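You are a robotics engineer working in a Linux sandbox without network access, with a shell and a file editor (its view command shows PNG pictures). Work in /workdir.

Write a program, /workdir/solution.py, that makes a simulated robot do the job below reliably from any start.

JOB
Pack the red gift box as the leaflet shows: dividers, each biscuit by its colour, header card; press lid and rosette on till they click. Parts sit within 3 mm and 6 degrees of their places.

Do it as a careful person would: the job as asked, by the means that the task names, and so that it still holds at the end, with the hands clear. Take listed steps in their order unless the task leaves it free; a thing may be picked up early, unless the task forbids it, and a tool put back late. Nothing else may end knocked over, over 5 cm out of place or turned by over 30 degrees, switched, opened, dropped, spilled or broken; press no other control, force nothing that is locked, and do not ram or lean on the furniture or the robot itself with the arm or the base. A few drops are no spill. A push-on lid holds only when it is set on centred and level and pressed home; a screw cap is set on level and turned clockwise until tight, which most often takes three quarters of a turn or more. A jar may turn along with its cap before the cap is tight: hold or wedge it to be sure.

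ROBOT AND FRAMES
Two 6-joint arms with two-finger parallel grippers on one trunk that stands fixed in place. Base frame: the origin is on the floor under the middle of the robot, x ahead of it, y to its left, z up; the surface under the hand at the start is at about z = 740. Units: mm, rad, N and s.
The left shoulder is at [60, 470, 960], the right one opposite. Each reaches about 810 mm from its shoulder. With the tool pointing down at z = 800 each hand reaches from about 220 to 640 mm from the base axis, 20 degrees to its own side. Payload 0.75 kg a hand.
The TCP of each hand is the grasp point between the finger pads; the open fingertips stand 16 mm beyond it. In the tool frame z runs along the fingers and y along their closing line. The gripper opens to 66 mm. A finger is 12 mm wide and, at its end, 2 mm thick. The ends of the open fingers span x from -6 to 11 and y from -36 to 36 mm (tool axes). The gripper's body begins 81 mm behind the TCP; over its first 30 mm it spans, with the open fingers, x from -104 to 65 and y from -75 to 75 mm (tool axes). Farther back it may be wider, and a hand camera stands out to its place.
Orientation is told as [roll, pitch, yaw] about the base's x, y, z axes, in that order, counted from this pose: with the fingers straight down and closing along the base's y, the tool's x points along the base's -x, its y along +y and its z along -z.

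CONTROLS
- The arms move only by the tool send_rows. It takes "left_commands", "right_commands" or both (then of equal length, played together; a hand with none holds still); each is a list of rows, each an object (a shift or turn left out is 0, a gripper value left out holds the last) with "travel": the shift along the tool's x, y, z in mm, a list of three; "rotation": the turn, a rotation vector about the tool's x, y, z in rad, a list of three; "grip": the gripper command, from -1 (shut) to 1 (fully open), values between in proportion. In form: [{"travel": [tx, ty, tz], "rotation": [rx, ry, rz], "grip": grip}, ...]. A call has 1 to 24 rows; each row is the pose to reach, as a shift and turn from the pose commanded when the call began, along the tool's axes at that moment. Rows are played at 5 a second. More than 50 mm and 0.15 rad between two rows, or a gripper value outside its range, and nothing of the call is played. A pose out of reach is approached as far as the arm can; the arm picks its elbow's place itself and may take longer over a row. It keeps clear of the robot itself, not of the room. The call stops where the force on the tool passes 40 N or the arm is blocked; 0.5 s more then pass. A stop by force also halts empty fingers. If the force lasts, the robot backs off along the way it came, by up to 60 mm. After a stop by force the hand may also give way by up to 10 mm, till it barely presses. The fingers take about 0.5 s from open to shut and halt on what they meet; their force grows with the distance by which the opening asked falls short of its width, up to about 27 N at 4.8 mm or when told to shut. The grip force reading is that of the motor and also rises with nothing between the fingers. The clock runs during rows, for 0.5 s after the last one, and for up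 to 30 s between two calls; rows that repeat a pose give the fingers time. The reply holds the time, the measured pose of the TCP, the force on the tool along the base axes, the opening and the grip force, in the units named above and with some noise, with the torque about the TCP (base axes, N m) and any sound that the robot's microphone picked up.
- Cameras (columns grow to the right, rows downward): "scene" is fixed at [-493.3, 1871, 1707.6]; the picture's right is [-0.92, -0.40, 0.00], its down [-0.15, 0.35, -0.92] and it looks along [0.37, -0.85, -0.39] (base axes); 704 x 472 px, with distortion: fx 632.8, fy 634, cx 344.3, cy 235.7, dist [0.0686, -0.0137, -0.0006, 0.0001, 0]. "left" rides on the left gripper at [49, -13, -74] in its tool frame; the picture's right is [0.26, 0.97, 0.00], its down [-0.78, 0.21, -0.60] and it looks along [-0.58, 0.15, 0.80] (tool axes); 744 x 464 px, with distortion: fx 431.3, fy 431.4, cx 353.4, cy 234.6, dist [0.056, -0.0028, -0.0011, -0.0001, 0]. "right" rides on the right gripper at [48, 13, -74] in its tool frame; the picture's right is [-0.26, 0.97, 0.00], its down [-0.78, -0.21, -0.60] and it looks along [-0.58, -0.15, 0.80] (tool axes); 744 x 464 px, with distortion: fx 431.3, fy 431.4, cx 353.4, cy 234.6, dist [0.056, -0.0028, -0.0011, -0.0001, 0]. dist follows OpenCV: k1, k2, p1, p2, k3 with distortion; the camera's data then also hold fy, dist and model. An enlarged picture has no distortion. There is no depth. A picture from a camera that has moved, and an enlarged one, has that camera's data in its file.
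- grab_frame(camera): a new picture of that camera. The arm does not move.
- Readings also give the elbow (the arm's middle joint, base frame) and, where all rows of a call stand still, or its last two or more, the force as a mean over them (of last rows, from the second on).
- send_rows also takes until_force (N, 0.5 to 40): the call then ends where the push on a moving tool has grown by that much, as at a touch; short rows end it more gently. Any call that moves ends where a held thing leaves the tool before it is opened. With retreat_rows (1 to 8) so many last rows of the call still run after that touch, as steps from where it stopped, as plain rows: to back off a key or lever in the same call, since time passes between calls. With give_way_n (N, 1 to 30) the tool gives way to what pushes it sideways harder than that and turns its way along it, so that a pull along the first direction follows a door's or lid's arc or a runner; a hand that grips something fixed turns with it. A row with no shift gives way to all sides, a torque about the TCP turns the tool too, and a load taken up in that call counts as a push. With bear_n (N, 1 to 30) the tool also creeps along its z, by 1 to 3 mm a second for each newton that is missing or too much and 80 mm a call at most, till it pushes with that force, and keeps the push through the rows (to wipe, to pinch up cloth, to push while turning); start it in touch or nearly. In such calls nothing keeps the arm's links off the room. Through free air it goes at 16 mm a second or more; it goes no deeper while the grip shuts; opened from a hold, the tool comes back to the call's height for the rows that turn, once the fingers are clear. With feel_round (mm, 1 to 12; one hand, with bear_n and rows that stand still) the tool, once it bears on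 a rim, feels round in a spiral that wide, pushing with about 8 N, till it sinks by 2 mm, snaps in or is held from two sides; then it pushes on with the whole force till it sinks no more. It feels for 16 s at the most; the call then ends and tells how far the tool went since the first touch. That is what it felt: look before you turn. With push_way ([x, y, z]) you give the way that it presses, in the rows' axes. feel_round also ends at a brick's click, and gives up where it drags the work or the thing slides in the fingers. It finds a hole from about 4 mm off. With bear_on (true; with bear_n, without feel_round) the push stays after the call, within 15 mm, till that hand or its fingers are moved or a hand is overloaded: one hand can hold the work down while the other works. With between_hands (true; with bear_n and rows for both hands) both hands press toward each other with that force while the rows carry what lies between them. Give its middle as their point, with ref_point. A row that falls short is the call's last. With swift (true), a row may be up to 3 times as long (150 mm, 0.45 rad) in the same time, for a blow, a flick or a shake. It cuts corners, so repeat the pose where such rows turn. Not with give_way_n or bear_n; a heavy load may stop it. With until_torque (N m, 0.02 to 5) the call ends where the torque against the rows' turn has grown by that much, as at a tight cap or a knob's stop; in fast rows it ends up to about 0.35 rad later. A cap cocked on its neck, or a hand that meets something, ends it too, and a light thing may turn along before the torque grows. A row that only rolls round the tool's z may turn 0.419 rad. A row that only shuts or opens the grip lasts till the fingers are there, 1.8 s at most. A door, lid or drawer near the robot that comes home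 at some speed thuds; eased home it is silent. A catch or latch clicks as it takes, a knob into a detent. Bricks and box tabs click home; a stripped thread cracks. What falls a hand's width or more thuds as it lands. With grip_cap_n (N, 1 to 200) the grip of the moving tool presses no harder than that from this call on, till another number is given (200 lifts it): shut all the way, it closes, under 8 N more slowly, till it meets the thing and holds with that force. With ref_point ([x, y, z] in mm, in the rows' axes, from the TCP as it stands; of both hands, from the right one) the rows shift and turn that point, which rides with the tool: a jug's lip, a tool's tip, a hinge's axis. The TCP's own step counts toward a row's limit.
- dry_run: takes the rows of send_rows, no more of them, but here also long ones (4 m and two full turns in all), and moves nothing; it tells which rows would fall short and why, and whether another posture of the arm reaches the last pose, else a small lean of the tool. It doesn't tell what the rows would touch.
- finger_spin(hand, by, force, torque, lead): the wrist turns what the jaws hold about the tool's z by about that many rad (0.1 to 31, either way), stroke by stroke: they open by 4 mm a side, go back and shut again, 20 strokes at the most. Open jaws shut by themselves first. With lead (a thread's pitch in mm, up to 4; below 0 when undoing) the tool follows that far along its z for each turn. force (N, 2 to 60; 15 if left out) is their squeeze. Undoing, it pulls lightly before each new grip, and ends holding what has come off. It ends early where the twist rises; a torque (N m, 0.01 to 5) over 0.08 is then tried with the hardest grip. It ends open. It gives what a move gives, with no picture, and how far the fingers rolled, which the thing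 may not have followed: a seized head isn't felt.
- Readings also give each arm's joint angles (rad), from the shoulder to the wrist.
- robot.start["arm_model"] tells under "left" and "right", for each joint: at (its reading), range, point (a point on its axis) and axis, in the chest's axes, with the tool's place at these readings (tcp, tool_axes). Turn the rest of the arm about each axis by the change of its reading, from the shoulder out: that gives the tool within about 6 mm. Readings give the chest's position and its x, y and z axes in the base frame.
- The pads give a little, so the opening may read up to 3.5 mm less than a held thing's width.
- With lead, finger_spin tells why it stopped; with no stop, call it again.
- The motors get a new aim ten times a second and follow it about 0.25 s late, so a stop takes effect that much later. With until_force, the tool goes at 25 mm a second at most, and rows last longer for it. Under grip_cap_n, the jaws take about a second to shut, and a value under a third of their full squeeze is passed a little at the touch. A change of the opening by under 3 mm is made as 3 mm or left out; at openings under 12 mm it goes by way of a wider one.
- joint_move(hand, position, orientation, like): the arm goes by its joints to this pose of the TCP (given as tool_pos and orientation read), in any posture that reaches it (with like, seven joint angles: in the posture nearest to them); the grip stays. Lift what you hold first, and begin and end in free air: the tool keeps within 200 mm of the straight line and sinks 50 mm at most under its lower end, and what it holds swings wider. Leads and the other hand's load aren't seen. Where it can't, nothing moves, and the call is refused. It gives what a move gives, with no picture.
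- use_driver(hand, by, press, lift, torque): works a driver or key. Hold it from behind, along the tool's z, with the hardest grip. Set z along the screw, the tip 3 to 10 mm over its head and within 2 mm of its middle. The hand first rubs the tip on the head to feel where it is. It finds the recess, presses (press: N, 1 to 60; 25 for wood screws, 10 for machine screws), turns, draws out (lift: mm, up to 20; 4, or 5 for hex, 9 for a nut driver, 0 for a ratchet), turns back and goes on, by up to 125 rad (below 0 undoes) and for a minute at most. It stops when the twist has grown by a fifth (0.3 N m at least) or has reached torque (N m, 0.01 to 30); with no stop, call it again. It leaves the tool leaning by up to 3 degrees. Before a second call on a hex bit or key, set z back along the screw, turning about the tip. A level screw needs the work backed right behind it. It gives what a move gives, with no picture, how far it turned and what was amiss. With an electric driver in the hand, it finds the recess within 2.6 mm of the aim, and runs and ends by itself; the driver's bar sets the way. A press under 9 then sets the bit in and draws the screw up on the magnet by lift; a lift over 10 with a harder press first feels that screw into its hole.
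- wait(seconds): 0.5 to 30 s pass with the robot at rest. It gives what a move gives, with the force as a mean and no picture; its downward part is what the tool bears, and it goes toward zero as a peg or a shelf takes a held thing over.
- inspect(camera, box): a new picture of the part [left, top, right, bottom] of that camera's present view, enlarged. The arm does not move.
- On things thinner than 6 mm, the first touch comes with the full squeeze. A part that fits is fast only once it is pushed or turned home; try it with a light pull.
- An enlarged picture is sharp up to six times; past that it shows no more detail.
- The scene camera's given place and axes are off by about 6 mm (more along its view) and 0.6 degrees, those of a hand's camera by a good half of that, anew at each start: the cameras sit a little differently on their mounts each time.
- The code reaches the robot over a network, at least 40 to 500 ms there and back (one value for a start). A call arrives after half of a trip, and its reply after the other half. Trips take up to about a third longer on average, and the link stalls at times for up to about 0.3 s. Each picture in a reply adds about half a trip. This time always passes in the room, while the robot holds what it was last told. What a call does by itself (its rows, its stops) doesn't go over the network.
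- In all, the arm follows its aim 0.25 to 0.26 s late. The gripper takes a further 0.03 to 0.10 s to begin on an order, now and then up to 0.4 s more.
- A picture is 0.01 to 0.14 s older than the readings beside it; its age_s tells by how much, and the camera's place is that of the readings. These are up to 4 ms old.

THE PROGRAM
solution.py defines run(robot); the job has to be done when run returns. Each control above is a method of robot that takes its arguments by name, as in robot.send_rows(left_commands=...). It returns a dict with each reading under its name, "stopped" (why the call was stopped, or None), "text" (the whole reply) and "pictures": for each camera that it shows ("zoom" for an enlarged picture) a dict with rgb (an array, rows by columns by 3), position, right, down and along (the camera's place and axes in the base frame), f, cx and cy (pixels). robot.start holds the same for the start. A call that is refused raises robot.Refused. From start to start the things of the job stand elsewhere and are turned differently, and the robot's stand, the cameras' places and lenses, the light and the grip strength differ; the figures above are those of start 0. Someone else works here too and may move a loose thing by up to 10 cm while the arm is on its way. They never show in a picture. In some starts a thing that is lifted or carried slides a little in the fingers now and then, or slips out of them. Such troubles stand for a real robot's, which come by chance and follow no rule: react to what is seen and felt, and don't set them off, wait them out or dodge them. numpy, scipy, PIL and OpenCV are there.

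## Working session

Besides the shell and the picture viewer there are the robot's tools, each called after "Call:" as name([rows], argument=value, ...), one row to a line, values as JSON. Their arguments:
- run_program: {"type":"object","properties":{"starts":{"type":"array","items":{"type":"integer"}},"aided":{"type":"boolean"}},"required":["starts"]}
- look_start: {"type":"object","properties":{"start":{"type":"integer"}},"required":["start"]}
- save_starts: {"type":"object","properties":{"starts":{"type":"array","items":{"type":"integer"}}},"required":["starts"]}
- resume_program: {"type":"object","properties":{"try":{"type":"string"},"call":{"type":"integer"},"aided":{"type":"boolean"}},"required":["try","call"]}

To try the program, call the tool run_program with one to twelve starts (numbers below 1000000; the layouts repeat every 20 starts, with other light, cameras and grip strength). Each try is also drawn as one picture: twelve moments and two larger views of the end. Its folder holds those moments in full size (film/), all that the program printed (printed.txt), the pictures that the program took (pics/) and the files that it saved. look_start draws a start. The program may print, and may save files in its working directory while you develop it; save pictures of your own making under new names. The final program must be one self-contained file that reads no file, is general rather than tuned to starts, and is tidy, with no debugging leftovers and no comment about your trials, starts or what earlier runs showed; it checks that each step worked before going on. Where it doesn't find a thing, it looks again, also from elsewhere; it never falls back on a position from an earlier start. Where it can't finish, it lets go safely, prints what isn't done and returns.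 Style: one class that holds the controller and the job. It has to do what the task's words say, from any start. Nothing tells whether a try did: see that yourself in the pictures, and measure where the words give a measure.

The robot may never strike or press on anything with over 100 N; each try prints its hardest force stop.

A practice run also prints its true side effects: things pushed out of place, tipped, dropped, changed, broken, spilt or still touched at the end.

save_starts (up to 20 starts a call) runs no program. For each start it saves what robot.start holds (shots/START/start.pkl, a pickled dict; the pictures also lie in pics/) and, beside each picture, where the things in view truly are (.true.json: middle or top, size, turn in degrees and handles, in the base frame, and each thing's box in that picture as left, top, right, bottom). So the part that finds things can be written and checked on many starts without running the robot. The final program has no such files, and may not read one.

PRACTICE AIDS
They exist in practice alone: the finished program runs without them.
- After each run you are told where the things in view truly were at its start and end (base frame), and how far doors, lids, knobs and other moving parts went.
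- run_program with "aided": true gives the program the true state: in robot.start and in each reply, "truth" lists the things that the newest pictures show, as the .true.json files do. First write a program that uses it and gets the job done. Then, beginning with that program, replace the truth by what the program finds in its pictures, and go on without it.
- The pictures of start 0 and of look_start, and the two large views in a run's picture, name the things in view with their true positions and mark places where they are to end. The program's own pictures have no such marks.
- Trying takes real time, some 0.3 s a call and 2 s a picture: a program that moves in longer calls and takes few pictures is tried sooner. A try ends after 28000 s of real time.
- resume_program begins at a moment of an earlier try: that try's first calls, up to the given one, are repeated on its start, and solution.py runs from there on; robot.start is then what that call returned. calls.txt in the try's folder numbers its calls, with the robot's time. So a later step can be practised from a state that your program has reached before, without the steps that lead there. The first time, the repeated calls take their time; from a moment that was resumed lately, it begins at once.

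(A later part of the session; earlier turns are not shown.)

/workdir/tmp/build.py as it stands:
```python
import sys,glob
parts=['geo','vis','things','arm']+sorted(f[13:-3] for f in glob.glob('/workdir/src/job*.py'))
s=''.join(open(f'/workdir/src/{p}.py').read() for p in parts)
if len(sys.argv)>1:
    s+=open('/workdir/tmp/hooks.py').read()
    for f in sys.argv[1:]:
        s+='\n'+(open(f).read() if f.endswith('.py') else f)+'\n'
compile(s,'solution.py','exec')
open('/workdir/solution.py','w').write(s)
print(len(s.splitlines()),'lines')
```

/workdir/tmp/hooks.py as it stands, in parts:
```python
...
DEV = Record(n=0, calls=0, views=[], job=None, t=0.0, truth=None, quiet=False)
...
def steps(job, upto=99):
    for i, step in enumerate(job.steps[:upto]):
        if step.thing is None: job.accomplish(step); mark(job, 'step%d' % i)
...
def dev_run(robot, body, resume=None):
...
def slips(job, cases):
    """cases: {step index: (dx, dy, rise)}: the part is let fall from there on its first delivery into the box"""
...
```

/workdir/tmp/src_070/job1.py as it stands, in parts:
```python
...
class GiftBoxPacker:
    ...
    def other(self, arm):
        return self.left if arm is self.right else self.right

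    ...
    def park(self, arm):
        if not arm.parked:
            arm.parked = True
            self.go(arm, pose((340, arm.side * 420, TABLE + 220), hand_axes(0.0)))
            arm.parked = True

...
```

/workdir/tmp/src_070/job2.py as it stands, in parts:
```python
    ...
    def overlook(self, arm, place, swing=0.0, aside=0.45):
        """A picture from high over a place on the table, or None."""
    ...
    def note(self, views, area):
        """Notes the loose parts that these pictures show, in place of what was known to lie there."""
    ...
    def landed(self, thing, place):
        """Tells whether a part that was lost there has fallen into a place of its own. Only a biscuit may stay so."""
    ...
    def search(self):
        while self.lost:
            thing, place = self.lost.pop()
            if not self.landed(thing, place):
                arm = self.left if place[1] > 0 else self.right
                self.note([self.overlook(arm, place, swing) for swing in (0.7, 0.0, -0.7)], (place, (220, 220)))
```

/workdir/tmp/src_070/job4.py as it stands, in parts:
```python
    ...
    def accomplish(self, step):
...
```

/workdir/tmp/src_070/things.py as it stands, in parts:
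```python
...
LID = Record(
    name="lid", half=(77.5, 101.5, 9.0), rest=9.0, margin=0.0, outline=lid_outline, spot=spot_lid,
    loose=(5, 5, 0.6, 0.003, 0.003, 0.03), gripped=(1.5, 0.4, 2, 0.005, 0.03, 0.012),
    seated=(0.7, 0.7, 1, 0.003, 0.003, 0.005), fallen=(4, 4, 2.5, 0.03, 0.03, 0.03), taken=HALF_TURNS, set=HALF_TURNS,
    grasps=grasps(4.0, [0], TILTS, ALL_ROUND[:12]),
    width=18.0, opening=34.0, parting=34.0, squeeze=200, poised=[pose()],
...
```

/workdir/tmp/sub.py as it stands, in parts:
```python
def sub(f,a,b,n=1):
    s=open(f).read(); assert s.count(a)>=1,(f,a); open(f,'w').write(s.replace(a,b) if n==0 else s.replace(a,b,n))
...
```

View /workdir/tmp/a.jpg

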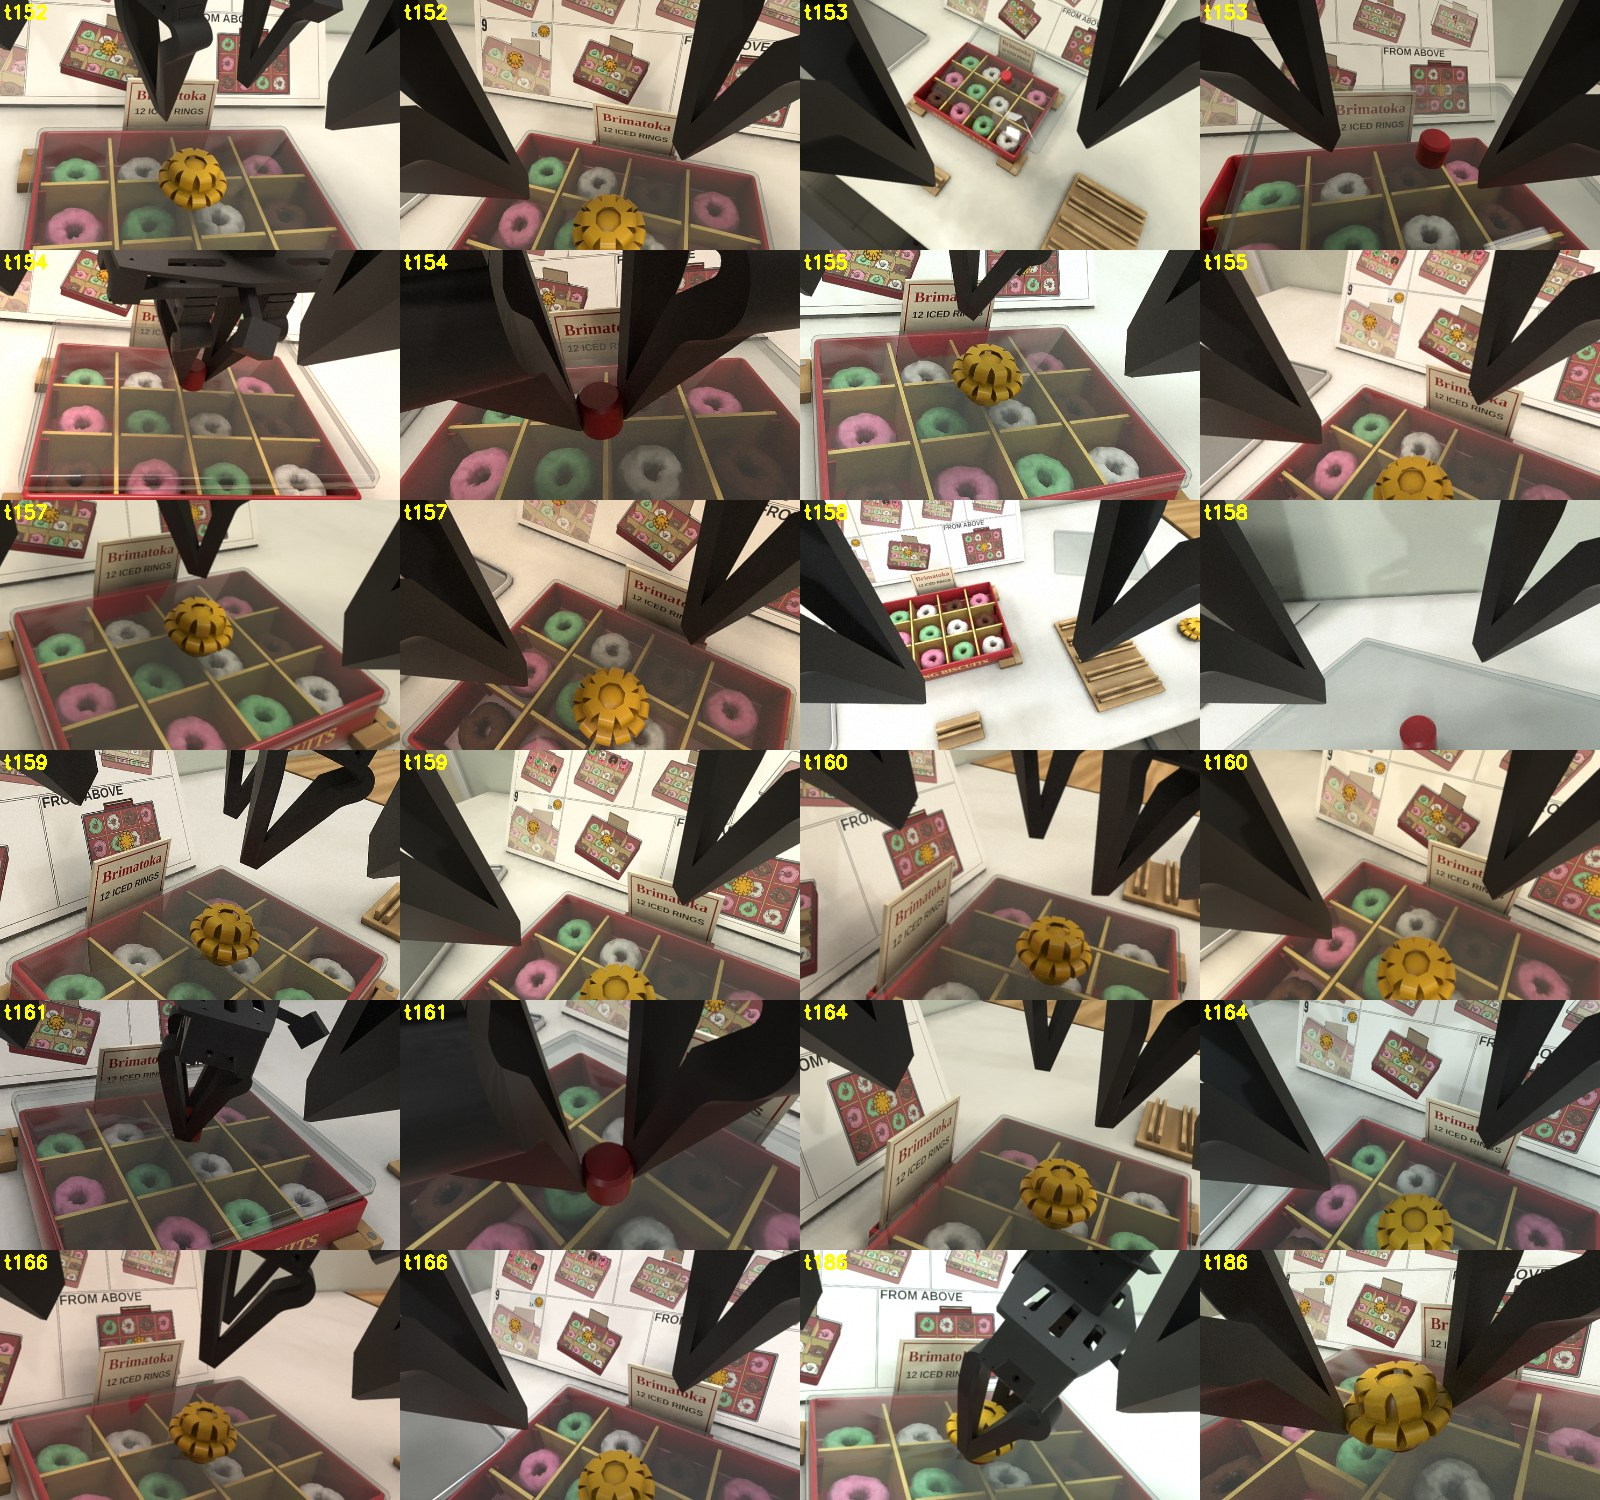

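```bash
cd /workdir; cat src/job2.py
```

```text
    # ------------------------------------------------------------ finding the parts

    def where(self, thing, state=None):
        """A thing's pose. That of a held one is kept relative to the fingertips, that of a packed one to the box."""
        state = self.state if state is None else state
        change = twist(state[THING_STATE]) if thing is self.focus else np.eye(4)
        if thing.arm:
            return self.tool(thing.arm, state=state) @ TIPS @ change @ thing.pose
        return (self.box(state) if thing.packed else np.eye(4)) @ thing.pose @ change

    def aloft(self, thing):
        """Whether this is the lid, and does not lie flat on the table."""
        return thing.kind is LID and self.where(thing)[2, 3] > TABLE + LID.rest + 3

    def attend(self, thing, spread):
        """Takes a thing's pose into the belief, with this doubt about it."""
        self.focus = thing
        self.doubt[THING_STATE] = self.doubt[:, THING_STATE] = 0
        self.doubt[THING_STATE, THING_STATE] = np.diag(np.square(spread))

    def attend_held(self, thing, share=1.0):
        """Attends to a part that hangs freely in the fingers: they centre it, and lay a flat one into their plane."""
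        normal = thing.pose[:3, 0]
        align = turn(np.cross(normal, Y) * np.sign(normal[1]) * (thing.kind in FLAT))
        thing.pose = pose(thing.pose[:3, 3] * (1, 0, 1), align @ thing.pose[:3, :3])
        self.attend(thing, np.multiply(thing.kind.gripped, (share, 1, share, 1, share, 1)))

    def outline(self, thing):
        """A thing's outline, without what walls and dividers hide and without yellow before yellow."""
        frame, walls = self.where(thing), self.walls()
        dividers = [block(self.where(other), np.add(other.kind.half, 2.0)) for other in self.things
                    if other is not thing and other.kind in DIVIDERS]

        def visible(eye):
            edges = thing.kind.outline(thing, eye)
            rays = carry(frame, eye), carry(frame, np.vstack([edge.points for edge in edges]))
            hidden = crossed(*rays, walls, -3.0) | crossed(*rays, dividers, 200.0 if thing.kind in DIVIDERS else -3.0)
            for edge, part in zip(edges, np.split(hidden, np.cumsum([len(edge.points) for edge in edges]))):
                thin(edge, ~part)
            return edges
        return visible

    def sight(self, thing, views, reaches, guesses=()):
        """Corrects the belief by the outlines of a thing, the box and its fittings. Tells whether the thing was seen.

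        The guesses are changes of the thing's pose that are tried where it is not seen as expected.
        Less is asked of the clear lid where it is off the table; while that hangs free, the best guess wins.
        """
        shown = [thing] + [other for other in self.things
                           if other is not thing and other.packed and other.kind in FITTINGS]
        plain = 0.6 if self.aloft(thing) else 1.0

        def layout(state):
            frames = [self.where(other, state) for other in shown] + [self.box(state)]
            cameras = [inverse(self.camera(view, state)) for view in views]
            return [(view, outline, into @ frame)
                    for outline, frame in zip(outlines, frames) for view, into in zip(views, cameras)]

        best, most = None, 0
        for guess in (np.zeros(6), *guesses):
            self.state[THING_STATE] = guess
            outlines = [self.outline(other) for other in shown] + [box_outline]
            result = fit(layout, self.state, self.doubt, reaches)
            hits, expected = result.hits[:len(views)].sum(0), plain * result.expected[:len(views)].sum(0)
            seen = hits[0] >= max(15, 0.45 * expected[0]) and np.all(hits >= 0.35 * expected - 1.5)
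            score = hits[0] * (0.77 if guess.any() else 1.0)
            if seen and result.strain < 70 and score > most:
                best, most = result, score
                if thing.kind is not LID or thing.lodged:
                    break
        self.state[THING_STATE] = 0
        if best:
            self.adopt(best)
        return best is not None

    def overlook(self, arm, place, swing=0.0, aside=0.45):
        """A picture from high over a place on the table, or None."""
        self.open_wide(arm)
        target, azimuth = np.r_[place[:2], TABLE + 20], self.bearing(arm, place) + swing
        tool = self.vantage(arm, target, 340, azimuth, aside - 0.15, aside, alone=True)
        if tool is None or self.route(arm, self.joints_for(arm, tool)) is None:
            return None
        self.go(arm, tool)
        view = self.snap(arm)
        self.sight_box(view, (5, 2.5, 1))
        return view

    def spot(self, kind, views, area):
        """Things of a kind that lie loose on an area of the table. A lid that was lost may also lie on other things."""
        box = block(self.box(), (*BOX.half, 100))
        leaflet = block(self.leaflet, (150, LEAFLET.half_width, 300), (140, 0, 0))
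        found = [(pose((*frame[:2, 3], TABLE + kind.rest), frame[:3, :3]), colour)
                 for frame, colour in kind.spot(views, area, kind) if clearance(frame[None, :3, 3], [box]) > 8]
        if kind is LID and any(failed.thing.kind is LID for failed in self.failures):
            found = [*spot_fallen_lid(views, area), *found]
        return [Record(kind=kind, colour=colour, pose=frame, arm=None, lodged=False, packed=False)
                for frame, colour in found
                if clearance(frame[None, :3, 3], [leaflet]) > 8 and frame[0, 3] > self.box()[0, 3] - WORKPLACE[0]]

    def note(self, views, area):
        """Notes the loose parts that these pictures show, in place of what was known to lie there."""
        views, found = [view for view in views if view is not None], []
        wanted = [kind for kind in KINDS if any(step.kind is kind and step.thing is None for step in self.steps)]
        kept = [thing for thing in self.things if thing.packed or thing.arm]
        loose = [thing for thing in self.things if not (thing.packed or thing.arm)]
        for thing in [*(thing for kind in wanted if views for thing in self.spot(kind, views, area)), *loose]:
            if clearance(thing.pose[None, :3, 3], [block(other.pose, other.kind.half) for other in found]) > 12:
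                found.append(thing)
        self.things, self.focus = kept + found, None

    def survey(self):
        """Looks over the whole table, each time from other sides."""
        swing, views, middle = (0.0, 0.35, -0.35, 0.7, -0.7)[self.surveys % 5], [], self.box()[:2, 3]
        self.surveys += 1
        for arm in self.arms:
            self.park(self.other(arm))
            for x, y, inward in SURVEY:
                views.append(self.overlook(arm, middle + (x, arm.side * y), swing - arm.side * inward))
        self.note(views, (middle, WORKPLACE))

    def candidates(self, step):
        return [thing for thing in self.things if thing.kind is step.kind and thing.colour == step.colour
                and not any(thing is other.thing for other in self.steps)]

    def all_found(self):
        names = [step.name for step in self.steps]
        return all(len(self.candidates(step)) >= names.count(step.name) for step in self.steps)

    def lose(self, thing):
        """Forgets a thing that is not where it was believed to be; it will be looked for round there."""
        self.lost.append((thing, self.where(thing)[:2, 3]))
        self.things, self.focus = [other for other in self.things if other is not thing], None

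    def landed(self, thing, place):
        """Tells whether a part that was lost there has fallen into a place of its own. Only a biscuit may stay so."""
        for step in self.steps:
            if step.thing is None and step.kind is thing.kind and step.colour == thing.colour \
                    and np.linalg.norm((self.box() @ step.place)[:2, 3] - place) < 40:
                thing.pose, thing.packed, thing.lodged = step.place, True, False
                if self.examine([thing]):
                    self.things.append(thing)
                    step.thing = thing if thing.kind is BISCUIT else None
                    return True
        return False

    def search(self):
        while self.lost:
            thing, place = self.lost.pop()
            if not self.landed(thing, place):
                arm = self.left if place[1] > 0 else self.right
                self.note([self.overlook(arm, place, swing) for swing in (0.7, 0.0, -0.7)], (place, (220, 220)))
```

```bash
cd /workdir; cat src/job4.py; cat tmp/x4.py; cat tmp/x3.py; cat tmp/x1.py
```

```text
    # ------------------------------------------------------------ the job

    def stopovers(self, kind):
        """Poses at which a part can go from one hand to the other: in the air for a divider, else on a bare spot."""
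        if kind in FLAT:
            return [self.box() @ meeting for meeting in MEETINGS if kind in DIVIDERS]
        depth, swing = self.box()[0, 3] - 135, (0.6, 0.2, 0.9)[self.surveys % 3]
        views = [self.overlook(arm, (depth, arm.side * 60), arm.side * swing, 0.33) for arm in self.arms]
        spots = bare_spots([view for view in views if view], ((depth + 35, 0), (130, 220)), kind.half[0] + 9)
        blocks = self.obstacles()[1:]
        return [pose((*spot[:2], TABLE + kind.half[2])) for spot in spots
                if clearance(spot[None], blocks) > kind.half[0] + 15 and clearance(spot[None] + 70 * Z, blocks) > 40]

    def easiest(self, things, target, extra=0.0):
        plan = cheapest(self.plan(thing, self.where(thing), target, self.arms) for thing in things)
        if plan:
            plan.cost += extra
        return plan

    def relay(self, things, stopover, place):
        """A plan by which one hand brings a part to the stopover for the other to take it to the place; or None."""
        first = self.easiest(things, stopover)
        if first is None:
            return None
        source = self.box() @ first.place
        giver = self.joints_for(first.arm, source @ first.grasp @ inverse(TIPS)) if in_air(stopover) else None
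        second = self.plan(first.thing, source, self.box() @ place, [self.other(first.arm)], giver)
        if second is None:
            return None
        if in_air(stopover):
            first.meeting, first.place, first.cost = first.place, place, first.cost - first.thing.kind.offer[0][1]
        first.cost = max(first.cost, second.cost) + RELAY
        return first

    def choose(self, step):
        """The easiest plan that takes a loose part to the step's place, or on its way there; or None."""
        things = self.candidates(step)
        things = [thing for thing in things if thing.packed and distance(thing.pose, step.place) < 24] or things
        plan = cheapest(self.easiest(things, self.box() @ leaned(step.place, lean), lean_cost(lean))
                        for lean in (CARD_LEANS if step.kind is CARD else [0.0]))
        if things and (plan is None or plan.cost > EASY + (step.kind is not SHORT) * RELAY):
            relays = filter(None, (self.relay(things, stopover, step.place) for stopover in self.stopovers(step.kind)))
            plan = cheapest([plan, *itertools.islice(relays, 9)])
        return plan

    def deliver(self, plan):
        """Sets the held part at the plan's place."""
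        if plan.meeting is not None:
            self.hand_over(plan)
        if not self.in_box(self.box() @ plan.place):
            self.set_down(plan.arm, plan.place)
        elif plan.thing.kind in DIVIDERS:
            self.insert(plan.arm, plan.place)
        elif plan.thing.kind is BISCUIT:
            self.lower(plan.arm, plan.place)
        elif plan.thing.kind is CARD:
            self.tuck(plan.arm, plan.place)
        else:
            self.press_on(plan.arm, plan.place)

    def attempt(self, action, *arguments):
        """Tells whether the action went well."""
        try:
            action(*arguments)
            return True
        except (RuntimeError, self.robot.Refused) as trouble:
            print(f"Trouble: {trouble}")
            return False

    def carry_out(self, plan):
        """Tells whether the part got to the plan's place. One that cannot be set there is put back, unless flat."""
        thing = plan.thing
        if self.attempt(self.pick, plan) and self.attempt(self.deliver, plan):
            return True
        for tries in range(1, 5):
            self.failures.append(plan)
            self.withdraw(plan.arm, 20.0)
            if not (thing.arm and self.attempt(self.check_grip, thing.arm)):
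                return False
            if tries > 2 and thing.kind not in FLAT:
                self.set_down(thing.arm, inverse(self.box()) @ plan.source)
                return False
            if self.attempt(self.deliver, plan):
                return True
        if thing.arm:
            raise RuntimeError(f"the {thing.kind.name} could not be set down")
        return False

    def accomplish(self, step):
        for _ in range(10):
            self.search()
            if step.thing is not None:
                return
            plan = self.choose(step)
            if plan is None:
                self.survey()
            elif self.carry_out(plan) and distance(plan.place, step.place) < 15:
                step.thing = plan.thing
                return
        raise RuntimeError(f"no {step.name} could be brought to its place")

    def pack(self):
        self.prepare()
        while self.surveys < 3 and not self.all_found():
            self.survey()
        biscuits = [step for step in self.steps if step.kind is BISCUIT]
        for step in self.steps:
            self.accomplish(step)
            if step is biscuits[-1]:
                for arm in self.arms:
                    half = [each for each in biscuits if arm.side * each.place[1, 3] > 0]
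                    if not self.attempt(self.centre_biscuits, half):
                        self.flaws.append(f"centring the biscuits in the {arm.name} half")

    def let_go(self, arm):
        """Lowers what the hand holds till it touches, and opens the fingers."""
        rows = [{"travel": (-depth * self.tool(arm)[2, :3]).tolist()} for depth in np.linspace(5, 120, 24)]
        self.send(arm, rows, until_force=4)
        arm.stopped = True
        self.release(arm, arm.held.kind.opening)
        self.withdraw(arm)

    def work(self):
        """Does the job as far as it can be done, and takes the hands clear."""
        self.attempt(self.pack)
        for arm in self.arms:
            if arm.held:
                self.attempt(self.let_go, arm)
            self.attempt(self.park, arm)
        undone = [step.name for step in self.steps if step.thing is None] + self.flaws
        print("Not done: " + ", ".join(undone) if undone else "The box is packed.")
def body(job):
    DEV.abort = 1
    en_route(job, {18: 0.5, 19: 0.9})
    for step in job.steps[17:]: job.accomplish(step)
    for arm in job.arms: job.park(arm)
def run(robot): dev_run(robot, body, ('065_start146', 'step16'))
def en_route(job, cases):
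    """cases: {step index: share of the way at which the fingers open}"""
    deliver = job.deliver
    def dropping(plan):
        i = next(i for i, s in enumerate(job.steps) if s.thing is None)
        if i in cases and plan.meeting is None and job.in_box(job.box() @ plan.place):
            share, arm = cases.pop(i), plan.arm
            goal = job.joints_for(arm, job.goal(arm, plan.place, HOVER))
            if job.apart(arm, goal, job.body(arm)) <= 10 or job.route(arm, goal) is None: job.park(job.other(arm))
            way = [arm.joints, *job.route(arm, goal)]
            fine = np.vstack([np.linspace(a, b, 30) for a, b in zip(way, way[1:])])
            gone = np.r_[0, np.cumsum(np.linalg.norm(np.diff([job.tool(arm, j)[:3, 3] for j in fine], axis=0), axis=1))]
            k = int(np.searchsorted(gone, share * gone[-1])); k = min(k, len(fine) - 1)
            job.follow(arm, [*way[1:k // 30 + 1], fine[k]], 25.0)
            print('SLIP', i, '%.2f' % share, six(six_of(inverse(job.box()) @ job.where(plan.thing))), 'view', DEV.n)
            job.set_opening(arm, plan.thing.kind.opening); job.set_opening(arm, plan.thing.kind.opening); arm.gap = 0.0
            job.surveys0 = job.surveys
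            raise RuntimeError('slipped')
        deliver(plan)
    job.deliver = dropping
    withdraw = job.withdraw
    def w(arm, *a):
        empty = arm.gap == 0.0 and arm.held is not None
        withdraw(arm, *a)
        if empty: arm.gap = 0.0
    job.withdraw = w
    survey = job.survey
    def limited():
        if job.surveys >= getattr(job, 'surveys0', 99) + 1: raise KeyError('surveys')
        survey()
    job.survey = limited
def body(job):
    rng = np.random.default_rng(int(abs(job.left.joints.sum()) * 1e4)); DEV.abort = 1
    en_route(job, {18: rng.uniform(0.25, 0.95)})
    job.work()
def run(robot): dev_run(robot, body)
def shove(job, step, off):
    t = step.thing; job.examine([t])
    shift = (job.box() @ shifted(step.place, np.r_[off, 0]) - job.where(t))[:3, 3] * (1, 1, 0)
    print('SHOVE', off); job.attempt(job.stroke, t, carry(job.where(t), 8 * Z), shift + 1.5 * unit(shift)); t.pose = step.place
_touch = GiftBoxPacker.touch
def touch(self, *a):
    arm, tool = _touch(self, *a); print('   TOUCH', arm.name, 'tilt %.2f yaw %.0f' % (np.arccos(-tool[2, 2]), np.degrees(yaw_of(tool @ pose(axes=DOWN))))); return arm, tool
GiftBoxPacker.touch = touch
def fallen(s, r, n, kind, views, area):
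    if kind is LID:
        for t in r: print('   SPOT lid', six(six_of(inverse(s.box()) @ t.pose)), 'views', [v.n for v in views])
wrap('spot', fallen)
def far(job, offs):
    step = next(s for s in job.steps if s.kind is BISCUIT and s.place[0, 3] > 40 and s.place[1, 3] > 60)
    for off in offs:
        shove(job, step, off); print('CENTRED', job.attempt(job.centre_biscuits, [step]))
_send = GiftBoxPacker.send
def send(self, arm, rows, **k):
    r = _send(self, arm, rows, **k)
    if 'passed its limit' in str(DEV.last.get('stopped')) and getattr(DEV, 'abort', 0): raise KeyError('force stop')
    return r
GiftBoxPacker.send = send
```

```bash
cd /workdir; grep -n "def spot_knobs" -B3 -A110 src/things.py | head -220; tail -40 runs/070_start153/printed.txt | cut -c1-200
```

```text
270-                yield lid.pose, None
271-
272-
273:def spot_knobs(views, area):
274-    """Middles of the round red tops of a knob's size that the pictures show, at whatever height."""
275-    tops, best = level_grid(area, 0.0), 0.0
276-    for height in np.arange(LID.rest + KNOB, 72, 3):
277-        points = level_grid(area, height)
278-        shown = [plan_view(view, points) for view in views]
279-        seen, votes = sum(counts for _, counts in shown), sum(is_red(rgb) & counts for rgb, counts in shown)
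280-        red = cv2.blur(votes / np.maximum(seen, 2), (7, 7)) > 0.8
281-        score = red * roundness(views, points, [(8.7, 1.0)])
282-        tops, best = np.where((score > best)[..., None], points, tops), np.maximum(score, best)
283-    return peaks(tops, best, 0.3)
284-
285-
286-def spot_fallen_lid(views, area):
287-    """Poses of a lid that has come to lie on something: level, or leaning with its rim on the table."""
288-    for top in spot_knobs(views, area)[:3]:
289-        rise = top[2] - TABLE - LID.rest - KNOB
290-        leans = [0 * Z, *(axis * np.arcsin(rise / lever) for axis in circle(24) for lever in (78, 100, 122))]
291-        lid = max((turned_lid(views, pose(top, turn(lean)) @ pose(-KNOB * Z)) for lean in leans),
292-                  key=lambda lid: lid.score)
293-        if rise > 4 and lid.score > 0.1:
294-            outline = functools.partial(lid_outline, Record(kind=LID))
295-            change = fit(lambda six: [(view, outline, inverse(view.camera) @ lid.pose @ twist(six)) for view in views],
296-                         np.zeros(6), np.diag(np.square(LID.fallen)), (4, 3, 2)).values
297-            yield lid.pose @ twist(change), None
298-
299-
300-def spot_biscuits(views, area, kind):
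301-    """Biscuits are found by their round edges, outside and at the hole, and named by their icing."""
302-    points = level_grid(area, kind.rest + 1)
303-    icing = np.array([11 * circle(48) + 5 * Z, 15 * circle(48) + 3 * Z])
304-    for place in peaks(points, roundness(views, points, [(18.8, 0.8), (4.5, 0.2)]), 0.3):
305-        rgb = np.vstack([rgb[counts] for rgb, counts in (plan_view(view, place + icing) for view in views)])
306-        for colour, test in ICINGS.items():
307-            if len(rgb) and np.mean(test(rgb)) > (0.75 if test is is_white else 0.2):
308-                yield pose(place), colour
309-                break
310-
311-
312-def spot_hole(views, place):
313-    """The middle of a biscuit that lies near this place, by the shade in its hole; or None."""
314-    points = level_grid((place[:2], (20, 20)), place[2] - TABLE + 5.5, 0.4)
315-    radius = np.linalg.norm(points[..., :2] - place[:2], axis=-1)
316-    hole, ring = radius < 5, np.abs(radius - 9.5) < 2.5
317-    kernel = ring / ring.sum() - hole / hole.sum()
318-    scores = [cv2.filter2D(np.log(np.minimum(rgb[..., 1], np.median(rgb[ring, 1])) + 10), -1, kernel)
319-              for rgb, counts in (plan_view(view, points) for view in views) if counts[radius < 15].mean() > 0.95]
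320-    score = np.mean(scores, 0) * (radius < 8) if scores else 0 * radius
321-    return np.r_[points[np.unravel_index(score.argmax(), score.shape)][:2], place[2]] if score.max() > 0.2 else None
322-
323-
324-# ---------------------------------------------------------------- kinds of parts
325-
326-def grasps(height, offsets, tilts, yaws, cost=0.0):
327-    """Poses of the fingertips in a part's frame, each with what speaks against it."""
328-    return [(pose((0, offset, height), hand_axes(yaw, tilt)), cost + 3 * tilt ** 2 + (offset / 70) ** 2)
329-            for offset, tilt, yaw in itertools.product(offsets, tilts, yaws)]
330-
331-
332-HALF_TURNS = 0.0, np.pi
333-DIAGONALS = np.radians([45, 135, -45, -135])
334-ALL_ROUND = np.radians(np.arange(0, 360, 15))
335-TILTS = 0.0, 0.15, 0.3, 0.45, 0.6, 0.75
336-
337-# A part's frame lies at its middle, z up, and a flat part's x is its normal; the lid's lies at the foot of its knob.
338-#   rest: height of that frame over the table where the part is laid out
339-#   margin: room that the hands leave round it there
340-#   loose, gripped, seated, fallen: doubt about its pose there, in the fingers, in its place and on top of something
341-#   taken, set: turns about z that change nothing where it is taken and where it is set
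342-#   grasps, offer: how it is held to be set down, and to be handed to the other hand
343-#   width, opening, parting, squeeze: for the fingers
344-#   poised: its poses in the frame of its place for which the hand needs reach and room
345-#   entry: height over its place at which it begins to enter
346-#   stages: for each stage of the way in, the height aimed at, the height to get under, and the shifts that rock it
347-#   astray: how far off it may be on that way
348-LONG = Record(
349-    name="long divider", half=(1.0, 95.0, 14.0), rest=22.0, margin=0.0, outline=divider_outline, spot=spot_dividers,
350-    loose=(5, 1, 0.7, 0.004, 0.015, 0.03), gripped=(3, 0.15, 3, 0.002, 0.06, 0.002),
351-    seated=(0.6, 0.3, 3, 0.03, 0.03, 0.006), taken=HALF_TURNS, set=HALF_TURNS,
352-    grasps=grasps(-2.5, (24, -24, -62, -72), (-0.3, -0.15, *TILTS), [np.pi / 2])
353-    + grasps(0.5, (-58, -64), (0.53, 0.6, 0.68, 0.75), [np.pi / 2], 0.8),
354-    offer=grasps(-2.5, [-80], [0.75], [np.pi / 2]),
355-    width=2.0, opening=13.0, parting=13.0, squeeze=200, poised=[pose()],
356-    entry=34.0, stages=((29, 31.3, 0.6 * Y), (20, 23, 1.3 * X), (0, 10)), astray=(4, 5, 12, 0.12, 0.08, 0.03))
357-SHORT = Record(**vars(LONG) | dict(
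358-    name="short divider", half=(1.0, 70.5, 14.0),
359-    grasps=grasps(-2.5, (0, 4, -40, -45), (-0.3, -0.15, *TILTS), [np.pi / 2]),
360-    offer=grasps(-2.5, [-60], [0.85], [np.pi / 2]),
361-    stages=((23, 28, 0.6 * Y), (9, 12.5, 1.3 * X), (0, 10))))
362-BISCUIT = Record(
363-    name="biscuit", half=(18.5, 18.5, 8.0), rest=12.0, margin=0.0, outline=biscuit_outline, spot=spot_biscuits,
364-    loose=(6, 6, 0.3, 1e-3, 1e-3, 1e-3), gripped=(3, 0.3, 1.5, 1e-3, 1e-3, 1e-3),
365-    seated=(3, 3, 0.1, 1e-3, 1e-3, 1e-3), taken=ALL_ROUND, set=DIAGONALS,
366-    grasps=grasps(-1.0, [0], TILTS, [0]),
367-    width=37.0, opening=52.0, parting=42.0, squeeze=4, poised=[pose(29 * Z)], entry=34.0)
368-CARD = Record(
369-    name="card", half=(1.0, 37.0, 35.0), rest=43.0, margin=10.0, outline=card_outline, spot=spot_card,
370-    loose=(8, 4, 0.7, 0.004, 0.04, 0.06), gripped=LONG.gripped,
371-    seated=(1.5, 1, 4, 0.03, 0.08, 0.01), taken=[0.0], set=[0.0],
372-    grasps=grasps(19.0, (0, -12, -22), (*TILTS, 0.9), [np.pi / 2])
373-    + grasps(19.0, (0, 12, 22), (*TILTS, 0.9), [-np.pi / 2]),
374-    width=2.0, opening=16.0, parting=16.0, squeeze=200, poised=[pose()],
375-    entry=17.0, stages=((6.5, 12.5), (0, 8)), astray=(3, 5, 8, 0.1, 0.08, 0.05))
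376-LID = Record(
377-    name="lid", half=(77.5, 101.5, 9.0), rest=9.0, margin=0.0, outline=lid_outline, spot=spot_lid,
378-    loose=(5, 5, 0.6, 0.003, 0.003, 0.03), gripped=(1.5, 0.4, 2, 0.005, 0.03, 0.012),
379-    seated=(0.7, 0.7, 1, 0.003, 0.003, 0.005), fallen=(4, 4, 2.5, 0.03, 0.03, 0.03), taken=HALF_TURNS, set=HALF_TURNS,
380-    grasps=grasps(4.0, [0], TILTS, ALL_ROUND[:12]),
381-    width=18.0, opening=34.0, parting=34.0, squeeze=200, poised=[pose()],
382-    entry=9.0, stages=((-4, 4, 0.6 * X, 0.6 * Y),), astray=(3.0, 3.0, 6.0, 0.08, 0.08, 0.04))
383-ROSETTE = Record(
```

```bash
cd /workdir; grep -n "def slips" -A28 tmp/hooks.py tmp/x*.py | head -50
cat > tmp/p.py <<'EOF'
exec(open('tmp/sub.py').read())
sub('src/job2.py', '''    def search(self):
        while self.lost:
            thing, place = self.lost.pop()
            if not self.landed(thing, place):
                arm = self.left if place[1] > 0 else self.right
                self.note([self.overlook(arm, place, swing) for swing in (0.7, 0.0, -0.7)], (place, (220, 220)))''',
'''    def search(self):
        """Looks for the lost parts. A lid that lies askew on the box may seem to be in place, so that is tried last."""
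        while self.lost:
            thing, place = self.lost.pop()
            if thing.kind is LID or not self.landed(thing, place):
                arm = self.left if place[1] > 0 else self.right
                self.note([self.overlook(arm, place, swing) for swing in (0.7, 0.0, -0.7)], (place, (220, 220)))
            if thing.kind is LID and not any(other.kind is LID for other in self.things):
                self.landed(thing, place)''')
EOF
python tmp/p.py; grep -n "def search" -A10 src/job2.py
```

```text
tmp/hooks.py:177:def slips(job, cases):
tmp/hooks.py-178-    """cases: {step index: (dx, dy, rise)}: the part is let fall from there on its first delivery into the box"""
tmp/hooks.py-179-    deliver = job.deliver
tmp/hooks.py-180-    def dropping(plan):
tmp/hooks.py-181-        i = next(i for i, s in enumerate(job.steps) if s.thing is None)
tmp/hooks.py-182-        if i in cases and plan.meeting is None and job.in_box(job.box() @ plan.place):
tmp/hooks.py-183-            dx, dy, rise, *yaw = cases[i].pop(0); arm = plan.arm; Q = pose((dx, dy, 0), about(Z, yaw[0] if yaw else 0))
tmp/hooks.py-184-            if not cases[i]: del cases[i]
tmp/hooks.py-185-            if job.joints_for(arm, job.goal(arm, Q @ plan.place, max(rise, HOVER))) is None: print('NO SLIP', dx, dy); return dropping(plan)
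tmp/hooks.py-186-            job.go(arm, job.goal(arm, Q @ plan.place, max(rise, HOVER)))
tmp/hooks.py-187-            if rise < HOVER: job.slide(arm, job.goal(arm, Q @ plan.place, rise)); job.settle(arm, job.goal(arm, Q @ plan.place, rise))
tmp/hooks.py-188-            job.set_opening(arm, plan.thing.kind.opening); job.set_opening(arm, plan.thing.kind.opening); arm.gap = 0.0
tmp/hooks.py-189-            print('SLIP', i, dx, dy, rise)
tmp/hooks.py-190-            job.grips, real = (lambda *a: False), job.grips
tmp/hooks.py-191-            try: job.withdraw(arm, 20.0); job.check_grip(arm)
tmp/hooks.py-192-            finally: del job.grips
tmp/hooks.py-193-        deliver(plan)
tmp/hooks.py-194-    job.deliver = dropping
147:    def search(self):
148-        """Looks for the lost parts. A lid that lies askew on the box may seem to be in place, so that is tried last."""
149-        while self.lost:
150-            thing, place = self.lost.pop()
151-            if thing.kind is LID or not self.landed(thing, place):
152-                arm = self.left if place[1] > 0 else self.right
153-                self.note([self.overlook(arm, place, swing) for swing in (0.7, 0.0, -0.7)], (place, (220, 220)))
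154-            if thing.kind is LID and not any(other.kind is LID for other in self.things):
155-                self.landed(thing, place)
```

```bash
cd /workdir; cat > tmp/x4.py <<'EOF'
def body(job):
    DEV.abort = 1
    slips(job, {18: [(12, -18, 70), (0, 0, 14), (-8, -10, 70)]})
    for step in job.steps[17:]: job.accomplish(step)
    for arm in job.arms: job.park(arm)
def run(robot): dev_run(robot, body, ('065_start146', 'step16'))
EOF
python tmp/build.py tmp/x1.py tmp/x3.py tmp/x4.py
```

```text
2452 lines
```

Call:
resume_program(try="065_start146", call=665, aided=true)

```text
start 146: the program ran to its end; ended at 2008 s after 268 calls; force stops 0; side effects: none; picture: runs/071_start146/film.png
truly, at the start (base frame, mm): long divider middle [464.0, -300.0, 762.0], turned -90.0 degrees; long divider middle [496.0, -300.0, 762.0], turned -90.0 degrees; short divider middle [368.0, -300.0, 762.0], turned -90.0 degrees; short divider middle [400.0, -300.0, 762.0], turned -90.0 degrees; short divider middle [432.0, -300.0, 762.0], turned -90.0 degrees; iced biscuit middle [472.0, 256.0, 752.0], turned -147.0 degrees; iced biscuit middle [386.0, 135.0, 752.0], turned -52.0 degrees; iced biscuit middle [394.0, 200.0, 752.0], turned -35.0 degrees; iced biscuit middle [416.0, 335.0, 752.0], turned 27.0 degrees; iced biscuit middle [463.0, 191.0, 752.0], turned 18.0 degrees; iced biscuit middle [481.0, 321.0, 752.0], turned 155.0 degrees; iced biscuit middle [406.0, 266.0, 752.0], turned -54.0 degrees; iced biscuit middle [526.0, 180.0, 752.0], turned -101.0 degrees; iced biscuit middle [538.0, 244.0, 752.0], turned 119.0 degrees; iced biscuit middle [448.0, 123.0, 752.0], turned -121.0 degrees; iced biscuit middle [515.0, 112.0, 752.0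], turned -129.0 degrees
truly, at the end (base frame, mm): long divider middle [519.0, -54.0, 758.0], turned -90.0 degrees; long divider middle [567.0, -55.0, 758.0], turned -90.0 degrees; short divider middle [543.0, -7.0, 758.0], turned -1.0 degrees; short divider middle [543.0, -54.0, 758.0], turned 180.0 degrees; short divider middle [543.0, -102.0, 758.0], turned 180.0 degrees; iced biscuit middle [499.0, 15.0, 752.0], turned -157.0 degrees; iced biscuit middle [590.0, -126.0, 752.0], turned -67.0 degrees; iced biscuit middle [543.0, 17.0, 752.0], turned 0.0 degrees; iced biscuit middle [591.0, 18.0, 752.0], turned -130.0 degrees; iced biscuit middle [543.0, -78.0, 752.0], turned -115.0 degrees; iced biscuit middle [543.0, -124.0, 752.0], turned -131.0 degrees; iced biscuit middle [543.0, -33.0, 752.0], turned 156.0 degrees; iced biscuit middle [592.0, -31.0, 752.0], turned -150.0 degrees; iced biscuit middle [592.0, -77.0, 752.0], turned -114.0 degrees; iced biscuit middle [496.0, -29.0, 752.0], turned -116.0 degrees; header card middle [631.0, -54.0, 779.0], turned -90.0 degrees
```

```bash
cd /workdir; cut -c1-170 runs/071_start146/printed.txt | tail -30; grep -n "SLIP\|SPOT\|Trouble\|click" runs/071_start146/dev.txt | cut -c1-170 | tail -40
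```

```text
46:SLIP 18 12 -18 70
48:Trouble: the lid is not between the fingers
58:Trouble: the lid is not where it was
61:   SPOT lid [12.0 -12.8 56.1 | -2.5 -0.2 -1.5] views [23, 24, 25]
73:SLIP 18 0 0 14
75:Trouble: the lid is not between the fingers
78:   SPOT lid [-0.4 -2.4 42.9 | -1.1 -0.2 1.6] views [27, 28, 29]
88:SLIP 18 -8 -10 70
90:Trouble: the lid is not between the fingers
93:   SPOT lid [-10.5 -9.6 40.5 | 1.0 1.1 6.5] views [31, 32, 33]
```

View /workdir/runs/071_start146/film.png

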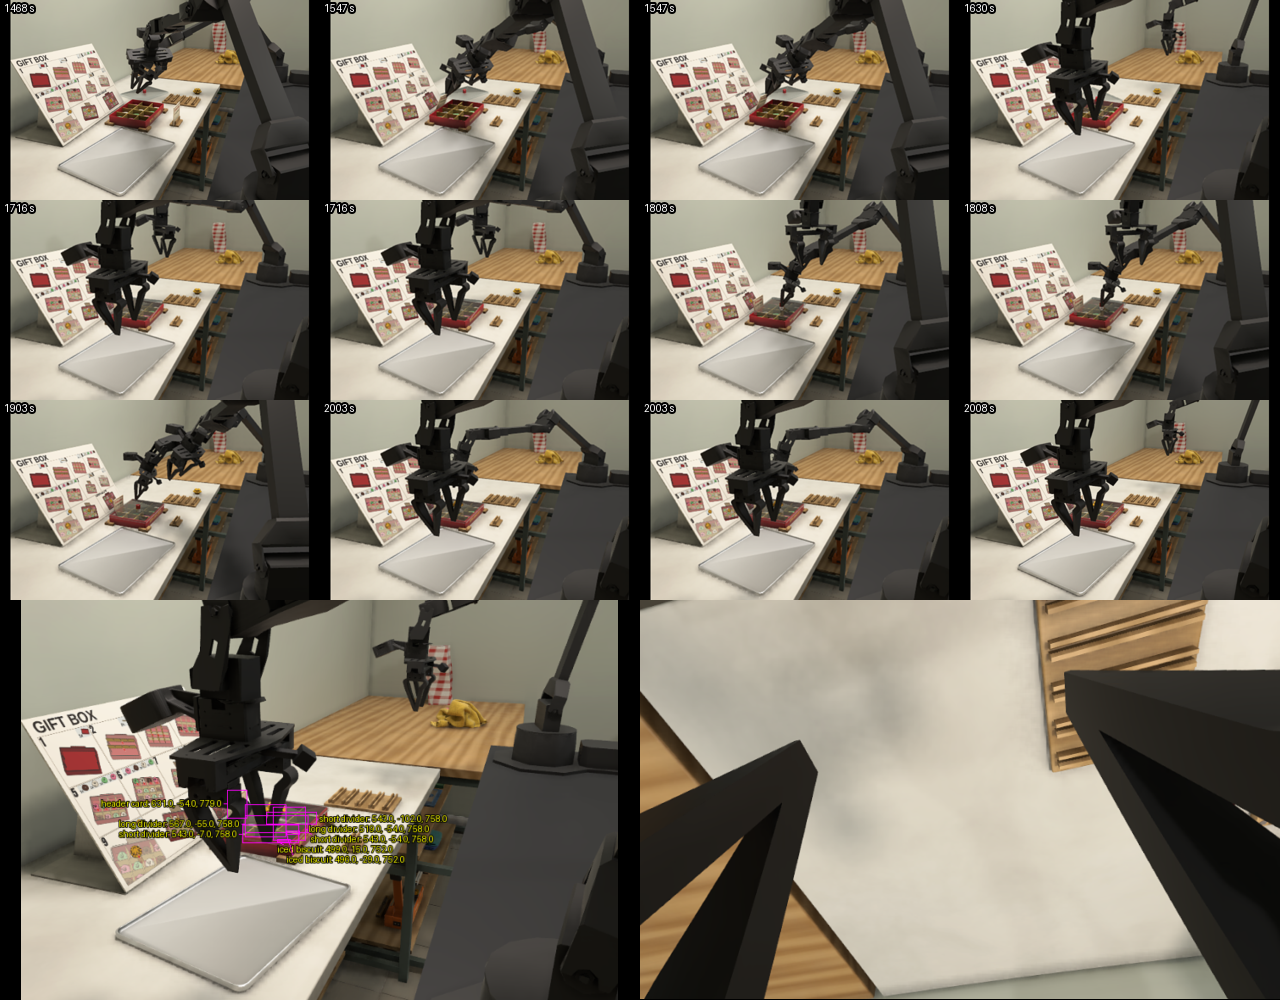

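```bash
cd /workdir; python tmp/build.py; awk 'length>120' solution.py; python tmp/lint.py | grep -v "unused local\|top$"; grep -n "DEV\|truth\|open(\|pickle" solution.py | head; python -c "import ast;ast.parse(open('solution.py').read())"; cp solution.py tmp/final_072.py; rm -rf tmp/src_072; cp -r src tmp/src_072; md5sum solution.py
```

```text
2188 lines
unused __init__
b9c4885e86d76169ab9a30a5580f3996  solution.py
```

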